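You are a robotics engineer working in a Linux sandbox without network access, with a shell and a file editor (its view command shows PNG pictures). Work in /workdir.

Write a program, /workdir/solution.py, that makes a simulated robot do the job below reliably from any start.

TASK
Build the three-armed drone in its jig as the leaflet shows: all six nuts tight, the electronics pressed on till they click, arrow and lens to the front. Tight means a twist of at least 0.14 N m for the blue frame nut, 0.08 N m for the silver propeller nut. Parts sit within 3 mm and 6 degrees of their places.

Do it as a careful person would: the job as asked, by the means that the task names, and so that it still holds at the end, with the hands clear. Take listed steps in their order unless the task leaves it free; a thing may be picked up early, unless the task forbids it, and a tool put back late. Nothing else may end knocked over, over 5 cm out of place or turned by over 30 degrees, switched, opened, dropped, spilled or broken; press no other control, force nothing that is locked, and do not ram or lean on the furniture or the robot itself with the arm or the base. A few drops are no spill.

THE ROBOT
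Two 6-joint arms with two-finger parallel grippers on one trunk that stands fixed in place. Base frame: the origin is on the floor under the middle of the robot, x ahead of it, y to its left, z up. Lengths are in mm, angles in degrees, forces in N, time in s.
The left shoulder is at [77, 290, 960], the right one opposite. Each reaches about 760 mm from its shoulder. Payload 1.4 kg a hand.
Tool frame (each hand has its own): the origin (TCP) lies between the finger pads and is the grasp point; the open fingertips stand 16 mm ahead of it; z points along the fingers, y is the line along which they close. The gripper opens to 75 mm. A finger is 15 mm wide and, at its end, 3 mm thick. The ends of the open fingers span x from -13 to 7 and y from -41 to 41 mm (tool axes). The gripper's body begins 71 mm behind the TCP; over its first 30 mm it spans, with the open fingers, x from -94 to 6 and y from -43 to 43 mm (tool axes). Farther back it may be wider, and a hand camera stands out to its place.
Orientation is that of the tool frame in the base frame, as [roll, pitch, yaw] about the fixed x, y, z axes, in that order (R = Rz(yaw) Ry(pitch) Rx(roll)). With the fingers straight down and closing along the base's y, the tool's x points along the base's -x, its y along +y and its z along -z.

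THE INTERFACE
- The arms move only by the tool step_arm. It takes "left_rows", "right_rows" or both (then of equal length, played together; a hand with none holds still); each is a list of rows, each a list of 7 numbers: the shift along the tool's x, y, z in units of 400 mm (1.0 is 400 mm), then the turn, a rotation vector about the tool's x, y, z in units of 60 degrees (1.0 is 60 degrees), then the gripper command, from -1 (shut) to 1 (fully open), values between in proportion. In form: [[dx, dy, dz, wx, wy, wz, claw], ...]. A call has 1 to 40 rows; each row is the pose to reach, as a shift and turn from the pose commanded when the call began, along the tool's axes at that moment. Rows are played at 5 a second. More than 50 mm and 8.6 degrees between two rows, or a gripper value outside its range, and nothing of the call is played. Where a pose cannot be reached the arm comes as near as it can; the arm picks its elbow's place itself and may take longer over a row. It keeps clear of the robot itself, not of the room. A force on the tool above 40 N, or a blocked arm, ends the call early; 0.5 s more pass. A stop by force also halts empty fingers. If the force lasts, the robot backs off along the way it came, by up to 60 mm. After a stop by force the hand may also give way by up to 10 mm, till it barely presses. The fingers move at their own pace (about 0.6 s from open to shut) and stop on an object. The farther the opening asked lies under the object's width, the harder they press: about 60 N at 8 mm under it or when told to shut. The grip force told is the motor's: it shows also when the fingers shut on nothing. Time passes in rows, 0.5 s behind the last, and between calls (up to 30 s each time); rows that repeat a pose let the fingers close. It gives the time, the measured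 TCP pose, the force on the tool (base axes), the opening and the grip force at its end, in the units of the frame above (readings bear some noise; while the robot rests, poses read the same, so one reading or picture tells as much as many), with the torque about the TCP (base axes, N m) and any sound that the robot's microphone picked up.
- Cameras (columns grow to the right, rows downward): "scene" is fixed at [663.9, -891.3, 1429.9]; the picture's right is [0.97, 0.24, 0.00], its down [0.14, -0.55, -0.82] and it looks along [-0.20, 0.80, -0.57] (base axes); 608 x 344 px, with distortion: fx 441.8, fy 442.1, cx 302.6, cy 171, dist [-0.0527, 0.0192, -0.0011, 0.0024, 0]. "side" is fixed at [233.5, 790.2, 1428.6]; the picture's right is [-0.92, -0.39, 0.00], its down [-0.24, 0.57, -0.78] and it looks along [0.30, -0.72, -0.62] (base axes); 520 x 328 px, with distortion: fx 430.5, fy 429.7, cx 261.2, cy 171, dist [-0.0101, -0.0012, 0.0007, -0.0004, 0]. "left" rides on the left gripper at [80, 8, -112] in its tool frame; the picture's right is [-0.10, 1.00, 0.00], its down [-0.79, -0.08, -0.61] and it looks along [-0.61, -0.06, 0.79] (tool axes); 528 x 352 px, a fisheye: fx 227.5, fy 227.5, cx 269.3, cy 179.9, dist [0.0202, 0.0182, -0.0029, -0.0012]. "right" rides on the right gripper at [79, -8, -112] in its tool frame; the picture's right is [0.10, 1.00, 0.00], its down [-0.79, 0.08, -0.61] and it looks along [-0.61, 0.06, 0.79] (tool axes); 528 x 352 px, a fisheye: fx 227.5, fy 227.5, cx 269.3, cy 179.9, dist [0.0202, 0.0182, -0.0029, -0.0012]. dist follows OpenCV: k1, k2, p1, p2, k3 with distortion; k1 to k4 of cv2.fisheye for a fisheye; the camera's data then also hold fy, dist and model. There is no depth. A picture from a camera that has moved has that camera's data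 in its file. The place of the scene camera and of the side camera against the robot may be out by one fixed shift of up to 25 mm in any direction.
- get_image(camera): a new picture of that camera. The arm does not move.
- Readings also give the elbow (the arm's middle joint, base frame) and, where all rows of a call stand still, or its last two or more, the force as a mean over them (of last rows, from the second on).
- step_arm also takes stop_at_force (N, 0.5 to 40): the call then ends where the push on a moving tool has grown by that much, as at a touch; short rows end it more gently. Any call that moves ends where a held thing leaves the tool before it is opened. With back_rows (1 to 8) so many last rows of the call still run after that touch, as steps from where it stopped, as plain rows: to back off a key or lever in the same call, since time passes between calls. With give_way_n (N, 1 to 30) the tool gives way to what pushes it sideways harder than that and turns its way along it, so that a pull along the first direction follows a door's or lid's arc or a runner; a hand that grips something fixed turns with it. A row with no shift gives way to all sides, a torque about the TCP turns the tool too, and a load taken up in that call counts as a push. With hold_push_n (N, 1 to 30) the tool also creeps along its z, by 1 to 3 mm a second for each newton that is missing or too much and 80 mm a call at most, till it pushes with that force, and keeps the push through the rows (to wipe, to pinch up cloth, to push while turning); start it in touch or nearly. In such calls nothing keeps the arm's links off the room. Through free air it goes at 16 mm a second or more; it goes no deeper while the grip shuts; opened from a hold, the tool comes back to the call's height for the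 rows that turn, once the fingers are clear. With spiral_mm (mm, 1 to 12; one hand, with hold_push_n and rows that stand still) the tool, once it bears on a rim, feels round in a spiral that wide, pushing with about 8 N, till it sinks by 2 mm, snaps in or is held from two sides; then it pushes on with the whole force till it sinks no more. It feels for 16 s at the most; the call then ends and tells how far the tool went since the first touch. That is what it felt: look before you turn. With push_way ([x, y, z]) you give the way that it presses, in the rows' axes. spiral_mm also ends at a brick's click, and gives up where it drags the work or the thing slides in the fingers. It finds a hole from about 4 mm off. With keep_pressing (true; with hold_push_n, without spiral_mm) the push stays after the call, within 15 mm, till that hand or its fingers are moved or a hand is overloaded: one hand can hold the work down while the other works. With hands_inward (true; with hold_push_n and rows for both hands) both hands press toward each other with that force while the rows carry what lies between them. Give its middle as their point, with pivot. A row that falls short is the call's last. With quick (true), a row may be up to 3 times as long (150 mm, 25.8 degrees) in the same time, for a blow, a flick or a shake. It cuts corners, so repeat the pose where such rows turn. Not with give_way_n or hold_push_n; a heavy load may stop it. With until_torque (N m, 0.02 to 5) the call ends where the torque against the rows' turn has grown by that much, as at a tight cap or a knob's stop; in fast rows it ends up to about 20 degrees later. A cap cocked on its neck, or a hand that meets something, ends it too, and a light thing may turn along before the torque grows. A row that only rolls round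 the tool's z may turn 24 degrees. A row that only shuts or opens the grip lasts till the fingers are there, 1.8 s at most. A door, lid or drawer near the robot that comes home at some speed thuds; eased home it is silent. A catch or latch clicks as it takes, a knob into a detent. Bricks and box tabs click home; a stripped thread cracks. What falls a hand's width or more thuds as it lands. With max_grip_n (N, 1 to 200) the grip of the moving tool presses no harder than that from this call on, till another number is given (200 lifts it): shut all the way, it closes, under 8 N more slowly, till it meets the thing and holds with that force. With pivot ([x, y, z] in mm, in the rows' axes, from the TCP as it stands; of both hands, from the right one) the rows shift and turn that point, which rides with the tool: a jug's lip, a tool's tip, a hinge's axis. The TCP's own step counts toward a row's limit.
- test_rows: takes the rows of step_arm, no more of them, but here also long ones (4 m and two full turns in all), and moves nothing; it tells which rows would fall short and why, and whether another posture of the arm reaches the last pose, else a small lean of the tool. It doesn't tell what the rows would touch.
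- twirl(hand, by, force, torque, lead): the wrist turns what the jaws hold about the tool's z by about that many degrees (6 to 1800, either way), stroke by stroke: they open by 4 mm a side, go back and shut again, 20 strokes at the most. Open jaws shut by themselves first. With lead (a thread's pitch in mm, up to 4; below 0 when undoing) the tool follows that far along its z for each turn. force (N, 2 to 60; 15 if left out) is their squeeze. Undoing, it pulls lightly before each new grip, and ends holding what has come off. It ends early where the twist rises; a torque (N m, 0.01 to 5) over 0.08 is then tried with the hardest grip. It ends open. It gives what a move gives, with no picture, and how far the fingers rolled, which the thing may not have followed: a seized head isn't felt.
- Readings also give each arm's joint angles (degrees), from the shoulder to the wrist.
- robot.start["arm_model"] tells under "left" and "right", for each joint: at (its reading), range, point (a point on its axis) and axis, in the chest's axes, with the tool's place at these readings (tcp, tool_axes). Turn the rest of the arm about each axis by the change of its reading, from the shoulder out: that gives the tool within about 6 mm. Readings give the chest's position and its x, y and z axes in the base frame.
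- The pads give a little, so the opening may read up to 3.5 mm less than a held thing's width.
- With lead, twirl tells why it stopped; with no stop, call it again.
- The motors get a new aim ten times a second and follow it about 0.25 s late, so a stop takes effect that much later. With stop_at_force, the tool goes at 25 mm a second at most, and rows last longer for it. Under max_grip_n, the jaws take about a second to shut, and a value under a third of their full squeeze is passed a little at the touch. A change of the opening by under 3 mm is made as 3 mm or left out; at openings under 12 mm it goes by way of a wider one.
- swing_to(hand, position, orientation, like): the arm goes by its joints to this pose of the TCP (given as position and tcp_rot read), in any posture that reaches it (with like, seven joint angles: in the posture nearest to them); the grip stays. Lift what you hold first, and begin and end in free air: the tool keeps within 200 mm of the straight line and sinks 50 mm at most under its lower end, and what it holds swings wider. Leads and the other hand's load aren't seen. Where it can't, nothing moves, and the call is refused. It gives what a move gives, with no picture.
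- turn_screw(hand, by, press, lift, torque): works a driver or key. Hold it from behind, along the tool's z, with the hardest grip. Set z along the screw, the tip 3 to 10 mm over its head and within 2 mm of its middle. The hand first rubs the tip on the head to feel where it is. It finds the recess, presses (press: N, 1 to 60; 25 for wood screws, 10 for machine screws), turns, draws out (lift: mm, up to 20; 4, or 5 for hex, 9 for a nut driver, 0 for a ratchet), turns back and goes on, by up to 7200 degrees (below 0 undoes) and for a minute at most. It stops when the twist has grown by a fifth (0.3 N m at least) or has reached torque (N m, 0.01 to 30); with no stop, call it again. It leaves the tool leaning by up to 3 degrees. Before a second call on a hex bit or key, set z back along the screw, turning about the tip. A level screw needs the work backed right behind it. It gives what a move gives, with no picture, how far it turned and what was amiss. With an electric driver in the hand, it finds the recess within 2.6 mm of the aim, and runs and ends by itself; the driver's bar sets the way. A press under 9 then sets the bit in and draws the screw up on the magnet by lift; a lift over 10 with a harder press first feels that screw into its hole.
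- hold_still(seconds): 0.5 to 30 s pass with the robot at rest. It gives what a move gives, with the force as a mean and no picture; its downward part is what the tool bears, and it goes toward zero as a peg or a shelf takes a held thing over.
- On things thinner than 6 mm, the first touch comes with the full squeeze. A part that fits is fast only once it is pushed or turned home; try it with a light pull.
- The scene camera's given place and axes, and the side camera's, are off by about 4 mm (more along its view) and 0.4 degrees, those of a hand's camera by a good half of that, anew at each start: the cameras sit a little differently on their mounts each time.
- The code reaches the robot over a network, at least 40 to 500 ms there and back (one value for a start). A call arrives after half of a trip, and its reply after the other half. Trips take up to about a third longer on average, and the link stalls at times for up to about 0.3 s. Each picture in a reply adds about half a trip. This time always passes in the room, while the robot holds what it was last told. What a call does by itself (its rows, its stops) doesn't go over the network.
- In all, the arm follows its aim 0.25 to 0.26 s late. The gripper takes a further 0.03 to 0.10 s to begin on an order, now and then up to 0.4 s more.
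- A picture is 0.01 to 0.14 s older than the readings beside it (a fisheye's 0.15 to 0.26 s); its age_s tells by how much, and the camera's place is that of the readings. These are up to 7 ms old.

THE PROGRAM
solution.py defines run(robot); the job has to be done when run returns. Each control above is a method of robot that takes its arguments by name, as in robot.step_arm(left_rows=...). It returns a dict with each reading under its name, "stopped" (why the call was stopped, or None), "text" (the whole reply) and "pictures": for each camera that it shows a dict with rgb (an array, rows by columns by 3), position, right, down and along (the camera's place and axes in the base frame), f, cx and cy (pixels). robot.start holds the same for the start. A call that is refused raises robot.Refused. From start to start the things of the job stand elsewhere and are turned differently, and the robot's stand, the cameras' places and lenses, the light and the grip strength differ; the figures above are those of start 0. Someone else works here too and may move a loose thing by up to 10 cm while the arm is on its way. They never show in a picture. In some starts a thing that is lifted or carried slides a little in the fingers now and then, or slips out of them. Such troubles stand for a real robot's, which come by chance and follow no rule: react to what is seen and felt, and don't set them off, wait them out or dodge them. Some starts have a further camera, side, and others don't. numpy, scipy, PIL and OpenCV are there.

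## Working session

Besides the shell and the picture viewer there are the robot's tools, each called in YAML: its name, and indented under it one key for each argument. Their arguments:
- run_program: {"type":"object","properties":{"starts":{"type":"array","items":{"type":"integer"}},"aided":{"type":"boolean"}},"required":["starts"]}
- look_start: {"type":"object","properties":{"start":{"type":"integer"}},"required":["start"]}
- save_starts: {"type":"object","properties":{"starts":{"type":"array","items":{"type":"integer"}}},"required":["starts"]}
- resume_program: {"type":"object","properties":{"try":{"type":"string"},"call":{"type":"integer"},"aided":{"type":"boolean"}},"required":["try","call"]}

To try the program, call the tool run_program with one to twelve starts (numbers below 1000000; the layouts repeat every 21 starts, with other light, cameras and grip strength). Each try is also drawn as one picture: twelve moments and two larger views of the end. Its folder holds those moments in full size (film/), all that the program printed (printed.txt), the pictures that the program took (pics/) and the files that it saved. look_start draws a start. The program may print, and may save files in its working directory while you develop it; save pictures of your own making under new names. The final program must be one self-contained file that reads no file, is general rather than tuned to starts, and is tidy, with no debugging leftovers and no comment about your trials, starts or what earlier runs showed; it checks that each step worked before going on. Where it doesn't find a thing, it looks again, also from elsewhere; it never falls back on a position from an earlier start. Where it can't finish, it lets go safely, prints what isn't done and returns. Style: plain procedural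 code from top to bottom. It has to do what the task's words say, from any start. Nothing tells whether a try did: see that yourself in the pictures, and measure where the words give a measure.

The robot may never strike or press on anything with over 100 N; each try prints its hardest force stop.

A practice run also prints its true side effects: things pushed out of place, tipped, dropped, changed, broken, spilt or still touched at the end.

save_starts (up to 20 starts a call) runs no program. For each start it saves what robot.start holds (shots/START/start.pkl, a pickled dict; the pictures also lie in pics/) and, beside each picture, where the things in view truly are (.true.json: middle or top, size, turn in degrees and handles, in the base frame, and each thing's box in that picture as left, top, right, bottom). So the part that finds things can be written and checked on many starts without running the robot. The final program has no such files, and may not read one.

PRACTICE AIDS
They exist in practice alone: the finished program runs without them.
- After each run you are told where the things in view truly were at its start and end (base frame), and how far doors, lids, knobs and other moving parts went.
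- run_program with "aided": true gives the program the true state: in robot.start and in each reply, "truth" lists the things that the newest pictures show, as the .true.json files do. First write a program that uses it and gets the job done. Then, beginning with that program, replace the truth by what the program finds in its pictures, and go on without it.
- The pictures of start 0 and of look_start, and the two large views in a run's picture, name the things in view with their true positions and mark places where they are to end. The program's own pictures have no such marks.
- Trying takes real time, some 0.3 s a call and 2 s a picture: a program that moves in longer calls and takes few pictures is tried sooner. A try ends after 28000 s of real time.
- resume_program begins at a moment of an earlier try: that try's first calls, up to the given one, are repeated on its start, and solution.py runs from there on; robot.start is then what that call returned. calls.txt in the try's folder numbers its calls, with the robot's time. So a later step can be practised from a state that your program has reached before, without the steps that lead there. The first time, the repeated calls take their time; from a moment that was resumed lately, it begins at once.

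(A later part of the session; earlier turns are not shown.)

```bash
cd /workdir; cat src/f_motion.py src/g_finding.py
```

```text
# ---------------------------------------------------------------- moving and looking with a hand
# The readings differ from the true pose by six joint offsets, sag at three joints and a shift of the whole arm.
# One Kalman filter learns these for both arms, and the jig's x, y and heading, from pictures of the jig.

ERRORS = np.array([0, -0.35, 0.5, 0, 0, 0, 0.5, -0.4, 0.9, 0, 0, 1.5])
ERRORS_SPREAD = np.array([0.7, 0.5, 0.5, 2.2, 1.8, 2, 0.2, 0.2, 0.25, 15, 8, 4])
ERRORS_DRIFT = np.array([0.04, 0.04, 0.04, 0.08, 0.08, 0.08, 0.02, 0.02, 0.02, 0.15, 0.15, 0.15])
OWN = {"left": slice(3, 15), "right": slice(15, 27)}
PLAY = np.array([0.15, 0.12, 0.15, 0.25, 0.25, 0.3])
STIFFNESS = np.array([1400, 1400, 1400, 175, 175, 175])  # N mm per degree


class Setback(Exception):
    """A step did not work; the text tells why."""


def gap(a, b):
    """Shift and turn from pose b to pose a."""
    return np.r_[a[:3, 3] - b[:3, 3], turn_of(a @ inverse(b))]


def raised(at, height):
    return pose([0, 0, height]) @ at


def take_readings(job, reply):
    heard = " ".join(line for line in reply.get("text", "").splitlines() if line.startswith("heard"))
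    job["clicks"] += heard.count("snap") + heard.count("click") - heard.count("pop")
    for hand in HANDS:
        if hand + "_position" in reply:
            read = pose(reply[hand + "_position"])
            read[:3, :3] = Rotation.from_euler("xyz", reply[hand + "_tcp_rot"], degrees=True).as_matrix()
            job[hand].update(read=read, width=reply[hand + "_gripper_width"], force=np.array(reply[hand + "_ft_force"]),
                             torque=np.array(reply[hand + "_wrist_torque"]), joints=list(reply[hand + "_joint angles"]))


def joint_errors(q, errors):
    wrist = 0.5 * np.sin(np.radians(q[1] + q[2] + q[3]))
    elbow = 0.63 * np.sin(np.radians(q[1] + q[2] - BEND)) + wrist
    return errors[:6] + np.r_[0, errors[6:9] * [0.66 * np.sin(np.radians(q[1])) + elbow, elbow, 2 * wrist], 0, 0]


def true_pose(job, hand, read=None, model=None):
    read, errors = job[hand]["read"] if read is None else read, (job["model"] if model is None else model)[OWN[hand]]
    q = joints_for(hand, read)[0]
    return pose(errors[9:]) @ tool_for(hand, q + joint_errors(q, errors)) @ inverse(tool_for(hand, q)) @ read


def wish(job, hand):
    """The true pose that the present command stands for."""
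    return true_pose(job, hand, job[hand]["aim"])


def command_for(job, hand, at):
    """The command for a true pose; never quite at full stretch, where the arm strays from its readings."""
    errors = job["model"][OWN[hand]]
    at = pose(-errors[9:]) @ at
    q = read = joints_for(hand, pose(max(2.5 - joints_for(hand, at)[1], 0) * toward_shoulder(hand, at)) @ at)[0]
    for _ in range(2):
        read = q - joint_errors(read, errors)
    return tool_for(hand, read)


def line(a, b, step=40.0, turn=7.0):
    """Poses in a straight line from a (left out) to b."""
    way = gap(b, a)
    n = int(max(np.linalg.norm(way[:3]) / step, np.linalg.norm(way[3:]) / turn)) + 1
    return [about(a[:3, 3], way[:3] * k / n, way[3:] * k / n) @ a for k in range(1, n + 1)]


def move(job, hand, way, **options):
    """Plays a way of true tool poses as rows; a number in it sets the opening. Tells whether all rows were played."""
    arm = job[hand]
    aims, longest = [(arm["aim"], arm["opening"])], 3 if options.get("quick") else 1
    for step in way:
        aim, opening = aims[-1]
        aims += [(at, opening) for at in line(aim, command_for(job, hand, step), 48 * longest, 8.3 * longest)
                 ] if np.ndim(step) else [(aim, step)]
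    for first in range(1, len(aims), 40):
        steps = [(inverse(arm["aim"]) @ aim, opening) for aim, opening in aims[first:first + 40]]
        rows = [np.r_[at[:3, 3] / 400, turn_of(at) / 60, np.clip(opening / 37.5 - 1, -1, 1)].tolist() for at, opening in steps]
        reply = job["robot"].step_arm(**{hand + "_rows": rows}, **options)
        take_readings(job, reply)
        arm["aim"], arm["opening"] = aims[first + len(steps) - 1]
        short = bool(reply["stopped"]) or any("out of reach" in name for name in reply)
        if short:
            aim_at(job, hand, arm["read"])
        if reply["stopped"] and not aim_at(job, other(hand), job[other(hand)]["aim"]):
            job[other(hand)]["aim"] = job[other(hand)]["read"]
        if arm["held"] and arm["opening"] == 0 and ("left the tool" in reply["text"] or arm["width"] < 0.5 * arm["held"]["width"] - 1):
            part, arm["held"] = arm["held"], None
            forget(job, part, true_pose(job, hand)[:3, 3])
            raise Setback(f"the {part['kind']} slipped out of the fingers")
        if "meet the other arm" in reply["text"] and arm["opening"] < job[other(hand)]["opening"] == 75:
            at = wish(job, other(hand))
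            slide_to(job, other(hand), pose(25 * unit(gap(at, arm["read"])[:3] * [1, 1, 0]) + 15 * UP) @ at, 10)
        if short:
            return False
    return True


def aim_at(job, hand, at):
    """Sets a hand's command outright, since a stop leaves that of both hands unknown. Tells whether that was allowed."""
    job[hand]["aim"], turn = at, Rotation.from_matrix(at[:3, :3]).as_euler("xyz", degrees=True)
    try:
        take_readings(job, job["robot"].swing_to(hand=hand, position=at[:3, 3].tolist(), orientation=turn.tolist(), like=job[hand]["joints"]))
        return True
    except job["robot"].Refused:
        say("REFUSED", hand, __import__("sys").exc_info()[1])  #DBG
        return False


def forget(job, part, place):
    """Strikes a part from the list of known ones, and notes where to look for it first."""
    job["parts"] = [p for p in job["parts"] if p is not part]
    job["lost"].append(place)


def pushed(hand, at, point, force):
    """The pose to wish for so that a hand that is stopped at a pose pushes with a force (a vector) at a point."""
    q, tip = joints_for(hand, at)[0], pose(carry(inverse(at), point))
    return tool_for(hand, q + force @ np.degrees(rates_of(lambda q: tool_for(hand, q) @ tip, q)[:3]) / STIFFNESS)


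def slide_to(job, hand, at, step=40.0, rest=0, **options):
    return move(job, hand, line(wish(job, hand), at, step) + [at] * rest, **options)


def find_mount(job, hand, picture):
    """The camera's pose on its hand, corrected by where the picture shows the fingers."""
    view, fingers = balance(make_view(picture)), finger_shape(job[hand]["width"])
    view["at"] = inverse(job[hand]["read"]) @ view["at"]
    at, share = fit([view], fingers, slide(view, fingers, np.eye(4), 8), [2, 2, 3, 0.25, 0.25, 0.25], reaches=(4, 3, 2, 1.5),
                       pivot=view["at"][:3, 3], prior=np.eye(4), axes=view["at"][:3, :3])
    return inverse(at) @ view["at"] if share > 0.4 else view["at"]


def place_view(job, view, tool):
    arm = job[view["hand"]]
    view.update(tool=tool, at=tool @ arm["mount"], near=[(finger_shape(view["width"]), tool)])


def snap(job, hand, picture=None):
    """A picture of a hand's camera, placed by the readings."""
    if picture is None:
        reply = job["robot"].get_image(camera=hand)
        take_readings(job, reply)
        picture = reply["pictures"][hand]
    view = make_view(picture)
    view.update(hand=hand, read=job[hand]["read"], width=job[hand]["width"], seen=None)
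    place_view(job, view, true_pose(job, hand))
    return balance(view, job["jig"], bodies(job, near=view["tool"][:3, 3]) + carried(job, view))


def bodies(job, *left_out, near=None, radius=260):
    """Shapes and poses of the fixtures and of the parts that stand somewhere."""
    out = [(SHAPES[p["kind"]], p["at"]) for p in job["parts"] if p["state"] != "held"
           and not any(p is q for q in left_out) and (near is None or np.linalg.norm(p["at"][:3, 3] - near) < radius)]
    return out if job["jig"] is None else [(SHAPES["jig"], job["jig"]), (SHAPES["rest"], job["jig"])] + out


def carried(job, view):
    part = job[view["hand"]]["held"]
    return [(SHAPES[part["kind"]], view["tool"] @ part["grip"])] if part else []


def rates_of(function, x):
    base = function(x)
    return np.array([gap(function(x + 0.01 * d), base) / 0.01 for d in np.eye(len(x))]).T


def learn(job, mismatch, cov):
    """Updates the model so that a pair of poses that depend on it agrees, unless they are far too far apart."""
    rates = rates_of(lambda model: mismatch(model)[0], job["model"]) - rates_of(lambda model: mismatch(model)[1], job["model"])
    error, weight = gap(*mismatch(job["model"])), np.linalg.inv(rates @ job["doubt"] @ rates.T + cov)
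    if error @ weight @ error < 60:
        gain = job["doubt"] @ rates.T @ weight
        job.update(model=job["model"] - gain @ error, doubt=job["doubt"] - gain @ rates @ job["doubt"])
        LEARNT.update({hand: job["model"][OWN[hand]] for hand in HANDS})
    else: say("OUTLIER", error)  #DBG


def jig_pose(model):
    return pose([model[0], model[1], MAT_TOP + 1], [0, 0, model[2]])


def goal_of(seat):
    return seat["base"]["at"] @ pose(seat["place"], [0, 0, seat["yaw"]])


def offset(kind, at, goal):
    """Shift and turn from a part's pose to a goal; round parts and propellers may have any heading."""
    miss = gap(goal, at)
    if SYMMETRY.get(kind, 1) > 2 or kind == "propeller":
        miss[3:] = np.degrees(np.cross(at[:3, 2], goal[:3, 2]))
    return miss


def play_of(job, part):
    """The freedom of a part of the drone: its play on its seat, and not far from where it was seen last."""
    pivot, axes = part["at"][:3, 3], job["jig"][:3, :3]
    way, stay = freedom(pivot, part["play"], axes), freedom(pivot, [0.7, 0.7, 1, 1.5, 1.5, 1], axes)
    pull = way["stiff"] @ offset(part["kind"], part["at"], goal_of(part["seat"]))
    return dict(way, stiff=way["stiff"] + stay["stiff"], usual=np.linalg.solve(way["stiff"] + stay["stiff"], pull))


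def sight(job, views, wide=False):
    """Fits views and the drone's parts to the jig and to each other, and learns the arms' errors from that.

    Gives for each view the share of the jig's and the drone's edges that it shows where they should be.
    """
    drone, chains = [p for p in job["parts"] if p["state"] == "fitted"], {}
    for part in sorted(drone, key=lambda p: p["at"][2, 3]):
        chains[id(part)] = chains.get(id(part["seat"]["base"]), []) + [play_of(job, part)]
    things = [(SHAPES["jig"], job["jig"], [])] + [(SHAPES[p["kind"]], p["at"], chains[id(p)]) for p in drone]
    whole = merged([thing[:2] for thing in things])
    hidden = [(SHAPES[p["kind"]], p["at"]) for p in job["parts"] if p["state"] == "loose"] + carried(job, views[0])
    hidden, ways = hidden + views[0]["near"] * (len(views) > 1), []
    for view in views:
        way = freedom(view["tool"][:3, 3], [12, 12, 12, 5, 5, 5] if wide else [1.5, 1.5, 1.5, 0.7, 0.7, 0.7])
        turn = inverse(slide(view, whole, np.eye(4), *((36, hidden, (-5, -2.5, 0, 2.5, 5)) if wide else (8, hidden))))
        ways.append(dict(way, x=np.r_[carry(turn, way["pivot"]) - way["pivot"], turn_of(turn)]))
    shares, counts = adjust([(view, [way]) for view, way in zip(views, ways)], things, hidden,
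                            (8, 6, 4, 3, 2, 1.5) if wide else (5, 3, 2, 1.5), 0.2)
    share = np.sum(shares * counts, 1) / np.maximum(counts.sum(1), 100)
    say("    sight", share, counts.sum(1).round(), *[w["x"] for w in ways])  #DBG
    if share[0] > 0.45:
        for part in drone:
            part["at"] = motion(chains[id(part)]) @ part["at"]
        for view, way, good in zip(views, ways, share > 0.45):
            if good:
                place_view(job, view, motion([way]) @ view["tool"])
                anchor(job, view, way["cov"])
    return share


def anchor(job, view, cov):
    """Learns from the pose that a view was found to have against the jig."""
    hand, seen = view["hand"], inverse(job["jig"]) @ view["tool"]
    play = rates_of(lambda q: tool_for(hand, q), joints_for(hand, view["read"])[0]) * PLAY
    job["doubt"][OWN[hand], OWN[hand]] += np.diag(ERRORS_DRIFT ** 2)
    learn(job, lambda model: (jig_pose(model) @ seen, true_pose(job, hand, view["read"], model)),
          cov + play @ play.T + np.diag([0.2, 0.2, 0.2, 0.02, 0.02, 0.02]))
    view["seen"] = seen


def observe(job, hand):
    view = snap(job, hand)
    sight(job, [view])
    return view

# ---------------------------------------------------------------- finding things by their colours

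# Ranges of hue, saturation and value.
COLOURS = {"wood": (32, 47, 0.17, 0.5, 115, 999), "blue": (208, 229, 0.38, 1, 75, 999), "navy": (231, 255, 0.3, 1, 35, 999),
           "purple": (256, 290, 0.3, 1, 60, 999), "red": (-12, 12, 0.42, 1, 60, 999), "orange": (13, 29, 0.6, 1, 130, 999),
           "yellow": (43, 58, 0.52, 1, 85, 999), "green": (100, 165, 0.3, 1, 40, 999), "white": (-20, 340, 0, 0.15, 178, 999),
           "dark": (-20, 340, 0, 0.4, 0, 90), "metal": (-20, 340, 0, 0.27, 75, 205)}
CELL = 2.0


def has_colour(rgb, name):
    hue, saturation, value = np.moveaxis(cv2.cvtColor(np.float32(rgb), cv2.COLOR_RGB2HSV), -1, 0)
    a, b, c, d, e, f = COLOURS[name]
    return ((hue - a) % 360 <= b - a) & (c <= saturation) & (saturation <= d) & (e <= value) & (value <= f)


def colour_mask(view, name):
    """The pixels of a colour; metal is told from the mat by being a little warmer than its surroundings."""
    if name not in view:
        rgb = cv2.GaussianBlur(view["rgb"], (0, 0), 1.0 if name == "metal" else 0.6)
        view[name] = has_colour(rgb, name)
        if name == "metal":
            warmth = tint_image(view, True)[..., 2]
            view[name] &= warmth > np.clip(cv2.medianBlur(np.uint8(warmth + 50), 45), 35, 60) - 34.0
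            view[name] &= cv2.dilate(warmth, np.ones((3, 3))) < 75
    return np.float32(view[name])


def level_grid(half):
    return np.pad(np.moveaxis(np.mgrid[-half[0]:half[0] + 0.1:CELL, -half[1]:half[1] + 0.1:CELL], 0, -1), ((0, 0), (0, 0), (0, 1)))


def top_view(form, rest):
    """A resting shape as seen from above: for its main colours their name, height and cells, and all of its cells."""
    floor = level_grid([CELL * (np.linalg.norm(carry(rest, form["a"])[:, :2], axis=1).max() // CELL + 5)] * 2)
    far, body, part = (m.reshape(floor.shape[:2]) for m in cast([(form, rest)], 1e5 * UP, unit(floor.reshape(-1, 3) - 1e5 * UP))[:3])
    layers = [(name, has_colour(form["colour"][part], name) & (body >= 0)) for name in COLOURS]
    layers = [(name, own) for name, own in layers if own.sum() > (0.9 if name == "metal" else 0.1) * (body >= 0).sum()]
    return [(name, np.median(1e5 - far[own]), np.float32(own)) for name, own in layers], np.float32(body >= 0)


def colour_map(views, name, area, half):
    """How much the views show a colour at each cell of a level area around a pose."""
    cells, total, weights = carry(area, level_grid(half)), 0, 1e-4
    for view in views:
        to = view["at"][:3, 3] - cells[::3, ::3]
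        sharp = (to[..., 2] / np.linalg.norm(to, axis=-1) ** 3 * view["f"][0] ** 2) ** 1.5
        both = cv2.warpAffine(np.float32(np.dstack([project(view, cells[::3, ::3]), sharp])), 3 * np.eye(2, 3), cells.shape[1::-1],
                              borderMode=cv2.BORDER_REPLICATE)
        weight = both[..., 2] * cv2.remap(view["free"], both[..., :2], None, cv2.INTER_LINEAR)
        total, weights = total + weight * sample(colour_mask(view, name), both[..., :2]), weights + weight
    return np.float32(total / weights)


def mask_out(view, known):
    """Takes the pixels that known things cover out of the view's free ones."""
    if "free" not in view:
        pixels = pixel_grid(view, 2)
        view.update(rays=unproject(view, pixels), free=np.float32(in_picture(view, pixel_grid(view, 1), 1)))
    high, wide = view["free"].shape
    clear = np.float32(cast(known, view["at"][:3, 3], view["rays"])[1] < 0).reshape((high + 1) // 2, -1)
    view["free"] *= cv2.resize(cv2.erode(clear, np.ones((3, 3))), (wide, high), interpolation=cv2.INTER_NEAREST)


def search(views, form, rest, area, half, yaws, count):
    """The poses in an area at which a shape's colours match the views best, with their scores."""
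    layers, whole = top_view(form, rest)
    maps = [colour_map(views, name, raised(area, height), half) for name, height, own in layers]
    ring = cv2.dilate(whole, np.ones((9, 9))) - cv2.dilate(whole, np.ones((3, 3)))
    best = turn = -np.ones_like(maps[0])
    for yaw in yaws:
        spin = cv2.getRotationMatrix2D((len(whole) // 2,) * 2, float(yaw), 1)
        patterns = [cv2.warpAffine(own / own.sum() - 0.8 * ring / ring.sum() - 0.3 * (whole - own) / whole.sum(), spin, own.shape)
                    for name, height, own in layers]
        scores = [cv2.filter2D(seen, -1, pattern, borderType=cv2.BORDER_CONSTANT) for seen, pattern in zip(maps, patterns)]
        score = (np.mean(scores, 0) + np.min(scores, 0)) / 2
        best, turn = np.maximum(score, best), np.where(score > best, yaw, turn)
    peaks = np.argwhere((best == cv2.dilate(best, np.ones((9, 9)))) & (best > 0.1) & (reach_to(carry(area, level_grid(half))) < 775))
    peaks = sorted(map(tuple, peaks), key=lambda cell: -best[cell])[:count]
    return [(best[cell], area @ pose([*(np.array(cell) * CELL - half), 0], [0, 0, turn[cell]]) @ rest) for cell in peaks]


def fit_part(job, part, at, views, slack, span=0):
    """The share of a standing part's edges that the views show near a pose, and the pose at which they do."""
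    form = SHAPES[part["kind"]]
    others = bodies(job, part, near=at[:3, 3]) + carried(job, views[-1]) + [(SHAPES["table"], job["jig"])]
    start = slide(views[-1], form, at, span, others) if span else at
    return fit(views, form, start, slack, others, (5, 3, 2, 1.5) if span else (3, 2, 1.5), carry(at, form["middle"].mean(0)), at)[::-1]


def refit(job, part, views, slack, span=0):
    """Corrects a standing part's pose from views. Tells what share of its edges is where it should be."""
    share, at = fit_part(job, part, part["at"], views, slack, span)
    if share > 0.3:
        part["at"] = at
    return share


def best_views(views, form, at):
    """The three views that show a shape best, the best one last."""
    points = carry(at, form["middle"])

    def worth(view):
        to = view["at"][:3, 3] - points
        return np.mean(sample(view["free"], project(view, points)) * to[:, 2] / np.linalg.norm(to, axis=1) ** 3)
    ranked = sorted(views, key=worth)[-3:]
    return [view for view in ranked if worth(view) >= 0.3 * worth(ranked[-1])]


def in_view(job, part, view):
    """Whether other things leave most of a part's edges to be seen."""
    seen, whole = (len(outline(view, SHAPES[part["kind"]], part["at"], others)["edge"]) for others in (bodies(job, part), ()))
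    return seen > 0.5 * whole


def strike_gone(job, view):
    """Forgets the loose parts whose places a view shows well, but without them. Tells whether there were any."""
    count = len(job["parts"])
    for part in job["parts"]:
        form, at = SHAPES[part["kind"]], part["at"]
        if part["state"] == "loose" and np.linalg.norm(gap(at, view["at"])[:3]) < 330 and in_picture(view, project(view, at[:3, 3]), 40):
            seen, whole = outline(view, form, at, bodies(job, part)), outline(dict(view, near=[]), form, at)
            if len(seen["edge"]) > 0.7 * len(whole["edge"]) and fit_part(job, part, at, [view], [4, 4, 1.5, 1, 1, 5], 7)[0] < 0.22:
                say("GONE", part["kind"], at[:3, 3])  #DBG
                forget(job, part, at[:3, 3])
    return len(job["parts"]) < count


def missing(job, kind):
    return KIT[kind] - sum(upright(part["kind"]) == kind for part in job["parts"])


def middle_of(kind, at):
    return carry(at, (SHAPES[kind]["a"].min(0) + SHAPES[kind]["a"].max(0)) / 2)


def confirm(job, kind, at, views):
    """The part near a pose, or turned on the spot, that fits the best views best, with the share of its edges found."""
    views, best = best_views(views, SHAPES[kind], at), dict(share=0)
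    slack = {"plate": [4, 4, 6, 4, 4, 8], "propeller": [4, 4, 1.5, 2, 2, 8]}.get(kind, [4, 4, 0.7, 1, 1, 8])
    for yaw in range(0, 360 // SYMMETRY.get(kind, 1), 180 if upright(kind) in LONG else 30):
        for height in (0, 6) if kind == "plate" else (0,):
            trials = [dict(kind=kind, state="loose", at=about(middle_of(kind, at), height * UP, yaw * UP) @ at) for view in views]
            share = np.mean([refit(job, part, [view], slack, 7) for part, view in zip(trials, views)])
            best = dict(trials[-1], share=share) if share > best["share"] else best
    return best


def candidates(job, kind, views, area, half):
    """The parts of a kind that the views seem to show, each with the score of its colours."""
    yaws = range(0, 360 // SYMMETRY.get(kind, 1), 8 if upright(kind) in LONG else 15)
    found = search(views, SHAPES[kind], np.eye(4), area, half, yaws, missing(job, upright(kind)) + (7 if kind == "propeller nut" else 2))
    found = [(score, confirm(job, kind, at, views)) for score, at in found if score > max(0.5 * found[0][0], 0.3 * (kind not in KIT))]
    return [(score, part) for score, part in found if part["share"] > 0.3]


def doubtful(part):
    return part["kind"] not in KIT or part["share"] < 0.7 - 0.1 * SHAPES[part["kind"]]["faint"]


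def misled(job, part):
    """How often a hand has come to such a part at this place and not found it."""
    return sum(p["kind"] == part["kind"] and np.linalg.norm(gap(p["at"], part["at"])[:3]) < 10 for p in job["in_vain"])


def find_parts(job, views, area, half):
    """Looks in the views for the parts whose place is not known; for tipped ones where upright ones fit badly."""
    for view in views:
        view.pop("free", None)
        mask_out(view, view["near"] + bodies(job) + carried(job, view))
    for kind in KIT:
        found = candidates(job, kind, views, area, half) if missing(job, kind) else []
        if sum(part["share"] > 0.78 and not misled(job, part) for score, part in found) < missing(job, kind):
            tipped = [entry for name in SHAPES if name.startswith(kind + ",") for entry in candidates(job, name, views, area, half)]
            likeliest = sorted(tipped, key=lambda entry: -entry[0])[:KIT[kind]]
            found += tipped + [(score, confirm(job, kind, part["at"], views)) for score, part in likeliest]
        merits = [score + 3 * part["share"] + 0.25 * (part["kind"] == kind) - 0.5 * misled(job, part) for score, part in found]
        for score, part in (found[k] for k in np.argsort(merits)[::-1]):
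            if part["share"] > 0.3: say("     no", part["kind"], score, part["share"], part["at"][:3, 3], heading(part["at"]), lean(part["at"]))  #DBG
            alike = [middle_of(p["kind"], p["at"]) for p in job["parts"] if upright(p["kind"]) == kind]
            least = 0.725 - score / 2 + (0.175 if part["kind"] == kind else 0.3) * SHAPES[kind]["faint"]
            if missing(job, kind) and part["share"] > max(least, 0.3 if part["kind"] == kind else 0.45) \
                    and all(np.linalg.norm(middle - middle_of(part["kind"], part["at"])) > 14 for middle in alike):
                say("  found", part["kind"], score, part["share"], part["at"][:3, 3], heading(part["at"]), lean(part["at"]))  #DBG
                job["parts"].append(part)
                for view in views:
                    mask_out(view, [(SHAPES[part["kind"]], part["at"])])
```

```bash
cd /workdir; cat src/c_models.py dev/xlib2.py dev/x45.py dev/x49.py
```

```text
# ---------------------------------------------------------------- the kit (drone axes: x to the tail, z up)

MAT, WOOD, CARBON, STEEL, SILVER = (128, 128, 128), (205, 178, 125), (58, 58, 60), (160, 160, 160), (160, 152, 138)
BLUE, NAVY, RED, YELLOW, WHITE = (35, 95, 180), (45, 42, 110), (195, 40, 35), (215, 180, 30), (215, 215, 215)
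GREEN, PURPLE, BRASS, BLACK, ORANGE = (35, 125, 60), (120, 70, 180), (160, 110, 35), (25, 25, 27), (230, 105, 35)
MAT_TOP, MAT_MIDDLE, MAT_HALF = 742.0, np.array([21.5, 7]), np.array([197.5, 367])
SYMMETRY = {"frame nut": 24, "battery": 2, "receiver": 2, "antenna": 24, "GPS": 24, "propeller": 2, "propeller nut": 24}
KIT = {"arm": 3, "plate": 1, "propeller": 3, "battery": 1, "controller": 1, "camera": 1, "frame nut": 3, "receiver": 1,
       "antenna": 1, "GPS": 1, "propeller nut": 3}
LONG = ("arm", "plate", "propeller")
STUDS = [(0, 44), (0, -44), (64, 0)]
PINS = [(0, 20), (0, -20), (40, 0)]
POCKETS = {"camera": (-76, 6, 8, 9.5), "battery": (-42, 0, 14, 27), "controller": (2, 0, 17, 17),
           "receiver": (38, 15, 7, 9)}


def chamfered(x0, x1, y, c):
    return np.array([[x0 + c, -y], [x1 - c, -y], [x1, c - y], [x1, y - c], [x1 - c, y], [x0 + c, y], [x0, y - c], [x0, c - y]])


def peg(radius, z0, z1, colour, x=0.0, y=0.0, trust=0.5):
    return [rod(radius, z0, z1 - 2, colour, x, y, trust=trust), rod(radius, z1 - 2, z1, colour, x, y, radius / 2, trust=0)]


def bore(radius, z, x=0.0, y=0.0, trust=1.0):
    return rod(radius, z - 1, z + 0.05, (14, 14, 20), x, y, trust=trust)


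def jig_shape():
    solids = [solid(rect(-64.2, 64.2, -36.3, 36.3), -0.5, 5, WOOD), solid(rect(-18.3, 18.3, -135.2, 135.2), -0.5, 5, WOOD),
              solid(rect(60, 155.2, -18.3, 18.3), -0.5, 5, WOOD)]
    solids += [solid(rect(x - 10, x + 10, y - 10, y + 10), 5, 30, WOOD) for x, y in ((0, 118), (0, -118), (138.2, 0))]
    solids += [solid(rect(x - 8.2, x + 8.2, y - 8.2, y + 8.2), 5, 27.5, (135, 135, 130), trust=0.3)
               for x in (-50, 50) for y in (-22, 22)]
    return shape(solids)


def rest_shape():
    """The wooden rest for the upper plate, which is fixed to the mat beside the jig."""
    return shape([solid(rect(x0, x1, 266 - y, 266 + y), -0.5, top, WOOD, trust=0)
                  for x0, x1, y, top in ((-104, -96, 24, 8), (-96, 6, 5, 4), (6, 14, 24, 8))])


def table_shape():
    """The table top as it shows round the mat."""
    (x0, y0), (x1, y1) = MAT_MIDDLE - MAT_HALF, MAT_MIDDLE + MAT_HALF
    return shape([solid(side, -4, -3, (106, 84, 62), trust=0) for side in (
        rect(x0 - 90, x0, y0, y1), rect(x1, x1 + 90, y0, y1), rect(x0 - 90, x1 + 90, y0 - 90, y0), rect(x0 - 90, x1 + 90, y1, y1 + 90))])


def lower_plate_shape():
    solids = [solid(chamfered(-61.8, 75.6, 29.8, 2.5), 27.5, 30, CARBON), solid(rect(-11.8, 11.8, -55.7, 55.7), 27.5, 30, CARBON)]
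    for stud, pin in zip(STUDS, PINS):
        solids += peg(2.5, 30, 55.5, STEEL, *stud) + [rod(2, 30, 38.4, STEEL, *pin, trust=0.4)]
    return shape(solids)


def plate_shape():
    solids = [solid(rect(-89.9, 75.9, -29.9, 29.9), 0, 2.5, CARBON), solid(rect(-11.9, 11.9, -55.9, 55.9), 0, 2.5, CARBON),
              *peg(2, 2.5, 36, BLACK, 38, -19, 1), rod(4.2, 2.5, 6, BRASS, -78, -21), rod(2.5, 6, 14.5, BRASS, -78, -21)]
    solids += [bore(2.5, 2.5, x, y, 0.3) for x, y in STUDS]
    for x, y, a, b in POCKETS.values():
        a, b = a + 0.5, b + 0.5
        solids += [solid(side, 2.5, 7, (84, 84, 88), trust=0.3) for side in (
            rect(x - a - 1.8, x - a, y - b - 1.8, y + b + 1.8), rect(x + a, x + a + 1.8, y - b - 1.8, y + b + 1.8),
            rect(x - a, x + a, y - b - 1.8, y - b), rect(x - a, x + a, y + b, y + b + 1.8))]
    return shape(solids)


def propeller_shape():
    half = np.array([[5, 4.7], [15, 7.3], [27, 7.6], [40, 6.1], [47, 4.1], [50.5, 1]])
    blade = np.r_[half * [1, -1], half[::-1]]
    return shape([rod(7, 0, 8, ORANGE), bore(2, 8)] + [
        solid(blade, -0.4, 0.4, ORANGE, at=pose(turn=[0, 0, a]) @ pose([0, 0, 3.5], [17, 0, 0])) for a in (0, 180)])


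SHAPES = {
    "jig": jig_shape(), "rest": rest_shape(), "table": table_shape(), "lower plate": lower_plate_shape(), "plate": plate_shape(), "propeller": propeller_shape(),
    "arm": shape([solid(rect(-32, 74, -7, 7), 0, 8.8, NAVY), rod(13.3, 0, 8.8, NAVY, 82), rod(10.5, 8.8, 21.5, BLACK, 82, trust=0.3),
                  rod(11.6, 21.5, 24.4, RED, 82), *peg(2.6, 24.4, 44.5, STEEL, 82), solid(rect(29.8, 54, -5.9, 5.9), 8.8, 12.8, RED),
                  solid(rect(40.3, 44.1, -7.1, 7.1), 0, 13.4, YELLOW), bore(2.1, 8.8), bore(2.1, 8.8, -24)]),
    "frame nut": shape([rod(8.6, 0.7, 11.8, BLUE), rod(7, 0, 0.7, BLUE, trust=0), bore(2.3, 11.8)]),
    "propeller nut": shape([rod(8.1, 0, 11, (132, 127, 116)), rod(8.1, 11, 16, SILVER, top=5.5),
                            rod(5.5, 16, 19, SILVER, top=1.5)], faint=True),
    "controller": shape([solid(chamfered(-17, 17, 17, 1.5), 0, 14, WHITE), solid(rect(-0.5, 11.3, -3.6, 3.6), 13, 14.1, RED),
                         solid(np.array([[-12.7, 0], [-0.5, -10.4], [-0.5, 10.4]]), 13, 14.1, RED)]),
    "battery": shape([solid(chamfered(-13.8, 13.8, 26.6, 1), 0, 17.5, YELLOW)]),
    "camera": shape([solid(rect(-8, 8, -9.3, 9.3), 0, 20.8, RED), rod(5.5, 8, 17.3, (35, 35, 35), at=pose([0, 0, 13.8], [0, -90, 0]))]),
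    "receiver": shape([solid(rect(-6.8, 6.8, -8.8, 8.8), 0, 14, GREEN)]),
    "antenna": shape([rod(5.7, 0, 8, BRASS), rod(1.8, 8, 36.5, BLACK), rod(7.3, 36.5, 48, PURPLE), rod(7.3, 48, 51, PURPLE, top=4, trust=0.3)]),
    "GPS": shape([rod(5.3, 0, 10, BLACK), rod(12.7, 10, 16, (35, 35, 35)), rod(12.7, 16, 19.5, (40, 40, 40), top=9.7)]),
}


# Turns after which a part that has been tipped over comes to rest. Each such rest counts as a kind of its own.
TIPS = {"arm": [(96, -5, 0), (-96, -5, 0)], "frame nut": [(0, 90, 0)], "propeller nut": [(0, 90, 0)], "antenna": [(0, 87.5, 0)],
        "GPS": [(0, 54, 0), (0, 90, 0), (0, 180, 0)], "battery": [(0, 90, 0), (90, 0, 0)], "receiver": [(90, 0, 0)],
        "propeller": [(90, 0, 0)], "controller": [(0, 180, 0), (0, 90, 0), (0, -90, 0), (90, 0, 0), (-90, 0, 0)],
        "camera": [(0, -42, 0), (0, 90, 0), (90, 0, 0), (-90, 0, 0), (0, 180, 0)]}


def resting(form, turn):
    """The pose in which a shape lies on the ground, over the origin, after a turn."""
    points = carry(pose(turn=turn), np.r_[form["a"], form["b"]])
    return pose([*-(points.min(0) + points.max(0))[:2] / 2, -points[:, 2].min()], turn)


def tipped_shape(kind, turn):
    """A tipped shape, with the motion after which it falls upright when let go, or on its side if it is upside down."""
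    form, left_over = SHAPES[kind], 0.6 if 180 in turn else 0.18 * (kind != "antenna")
    rest, better = resting(form, turn), resting(form, np.multiply(turn, left_over))
    return dict(merged([(form, rest)]), faint=form["faint"], rest=rest, righted=better @ inverse(rest))


SHAPES.update({f"{kind}, tipped by {turn}": tipped_shape(kind, turn) for kind in TIPS for turn in TIPS[kind]})


def upright(kind):
    return kind.split(",")[0]


def finger_shape(opening):
    """The two fingers as the cameras show them, and the gripper's body, in the tool's axes."""
    solids = [solid(rect(-94, 14, -62, 62), -130, -62, (62, 62, 62), trust=0)]
    for side in (1, -1):
        tip, waist, root = (rect(x, 6.8, *sorted((side * (opening / 2 + a), side * (opening / 2 + b))))
                            for x, a, b in ((-4.3, 0, 2.1), (-25.3, 0, 6.9), (-66, 3.1, 29)))
        solids += [solid(waist, -12.8, 13.9, (62, 62, 62), tip), solid(root, -62, -12.8, (62, 62, 62), waist, trust=0.3)]
    return shape(solids)

import pickle, time, json
np.set_printoptions(suppress=True,precision=2,linewidth=200)
_LOG=open('log.txt','w')
def say(*a): print(*[round(float(x),2) if isinstance(x,(float,np.floating)) else x for x in a],flush=True,file=_LOG)
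NAMES={'motor arm':('arm',0,(31.65,0,22)),'orange propeller':('propeller',0,(0,0,4)),'upper frame plate':('plate',90,(-7,0,18)),'blue frame nut':('frame nut',0,(0,0,6)),'silver propeller nut':('propeller nut',0,(0,0,9.4)),'flight controller':('controller',90,(0,0,7)),'flight battery':('battery',90,(0,0,9)),'nose camera':('camera',90,(-4.7,0,10.3))}
def truth_parts(truth):
    out=[]
    for t in truth:
        if t['name'] not in NAMES: continue
        k,dy,c=NAMES[t['name']]; out.append(dict(kind=k,state='loose',at=pose(t['centre'],[0,0,t['yaw']+dy])@pose(-np.array(c))))
    return out
def dump(job,name):
    n=job['robot'].n
    pickle.dump({k:v for k,v in job.items() if k not in("robot","views","troubles")},open('%s_%d.pkl'%(name,n),'wb')); say('DUMP',name,n,'t',job['robot'].last.get('t'))
def restore(robot,path):
    job=pickle.load(open(path,'rb')); job['robot']=robot; job['troubles']=(Setback,robot.Refused); job.setdefault('to_come',[]); robot.n=int(path[:-4].split('_')[-1]); return job
def of(job,kind,state='loose'): return [p for p in job['parts'] if p['kind']==kind and p['state']==state]
def state(job,h,tag): say(tag,'lag',gap(job[h]['read'],job[h]['aim']),'F',job[h]['force'],'T',job[h]['torque'],'w',job[h]['width'])
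class Timed:
    def __init__(s,r): s.r=r; s.t={}; s.start=s.last=r.start; s.Refused=r.Refused; s.t0=time.time(); s.truth=r.start.get('truth'); s.n=0; s.pics=0
    def __getattr__(s,n):
        def f(**k):
            t=time.time(); r=getattr(s.r,n)(**k); s.n+=1; e=s.t.setdefault(n,[0,0]); e[0]+=1; e[1]+=time.time()-t
            if 't' in r: s.last=r
            s.truth=r.get('truth') or s.truth
            if n=='get_image': s.pics+=1
            else:
                l=[x for x in r['text'].split('\n') if x and not x.startswith(('left_','right_','left joints allow','right joints allow','chest','t:','truth'))]
                if l: say('HEARD',s.n,r.get('t'),l)
            return r
        return f
    def report(s): say('TIME',time.time()-s.t0,'cpu',time.process_time(),'sim',s.last.get('t'),{k:(a,round(b)) for k,(a,b) in s.t.items()})
def truth(job,near,name=''):
    T=[t for t in getattr(job['robot'],'truth',None) or [] if name in t['name']]
    if T: t=min(T,key=lambda t:np.linalg.norm(np.array(t['centre'])-near)); say('   TRUTH',t['name'],carry(inverse(job['jig']),t['centre']),t.get('size'),wrap(t.get('yaw',0)-heading(job['jig'])),{k:v for k,v in t.items() if k not in('box','name','centre','size','yaw')})
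def resume(robot,path,n):
    """job from a dump, brought to the state after call n"""
    robot=Timed(robot); job=restore(robot,path); robot.n=n; take_readings(job,robot.start); return robot,job
def tr(job,near,name=''):
    job['robot'].get_image(camera='left' if near[1]>0 else 'right'); truth(job,near,name)
def index_of(job,seat): return [s is seat for s in job['seats']].index(True)-1
def upgrade(job):
    """a dump of an older version"""
    if 'built' in job:
        k=len(job.pop('built'))-1
        for i,s in enumerate(job['seats']): s.update(done=i<k,tries=0)
        job['seats'].insert(0,leaflet(job['parts'][0])[0])
    for a,b in dict(in_vain=[],drags=0,unheard=0,target=None,to_come=[]).items(): job.setdefault(a,b)
    for old,new in zip(job['seats'][1:],leaflet(job['parts'][0])[1:]):
        if not old['done']: old.update({a:b for a,b in new.items() if a not in('part','yaw','done') and (a!='base' or a not in old)})
    LEARNT.update({h:job['model'][OWN[h]] for h in HANDS})
    return job
def finish(job):
    dump(job,'end'); recover(job)
    for hand in HANDS: park(job,hand)
    job['robot'].report()
def take_up(robot,path,n=None):
    robot=Timed(robot); job=restore(robot,'/workdir/runs/'+path); take_readings(job,dict(robot.start,text=''))
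    return upgrade(job)
def opening_moves(robot,room_first=False):
    robot=Timed(robot); job=begin(robot); find_jig(job); find_parts(job, calibrate(job) + survey(job), *table_area(job))
    job.update(seats=leaflet(job["parts"][0]))
    if room_first: make_room(job)
    return job
def only(job,which):
    for k,seat in enumerate(job['seats'][1:]):
        if k not in which and not seat['done']: seat.update(done=True)
    assemble(job)
def take_up_auto(robot,run):
    import glob,os
    best=None
    for f in glob.glob('/workdir/runs/%s_start*/log.txt'%run):
        for l in open(f):
            w=l.split()
            if l.startswith('DUMP') and -0.01<robot.start['t']-float(w[4])<6:
                p=os.path.dirname(f)+'/%s_%s.pkl'%(w[1],w[2]); j=pickle.load(open(p,'rb'))
                d=sum(np.linalg.norm(j[h]['read'][:3,3]-robot.start[h+'_position']) for h in HANDS)+0.01*(robot.start['t']-float(w[4]))
                if best is None or d<best[0]: best=(d,p)
    say('TAKE UP',*best); return take_up(robot,best[1][len('/workdir/runs/'):])

_run=run
def run(robot):
    try: _run(robot)
    except Exception: say(__import__('traceback').format_exc())

def run(robot):
    try:
        job=opening_moves(robot); dump(job,'open'); make_room(job); dump(job,'room')
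        for p in loose(job,'propeller'): say('PROP',p['kind'],p['at'][:3,3],reach_to(p['at'][:3,3]),access(job,p))
        finish(job)
    except Exception:
        say(__import__('traceback').format_exc())
```

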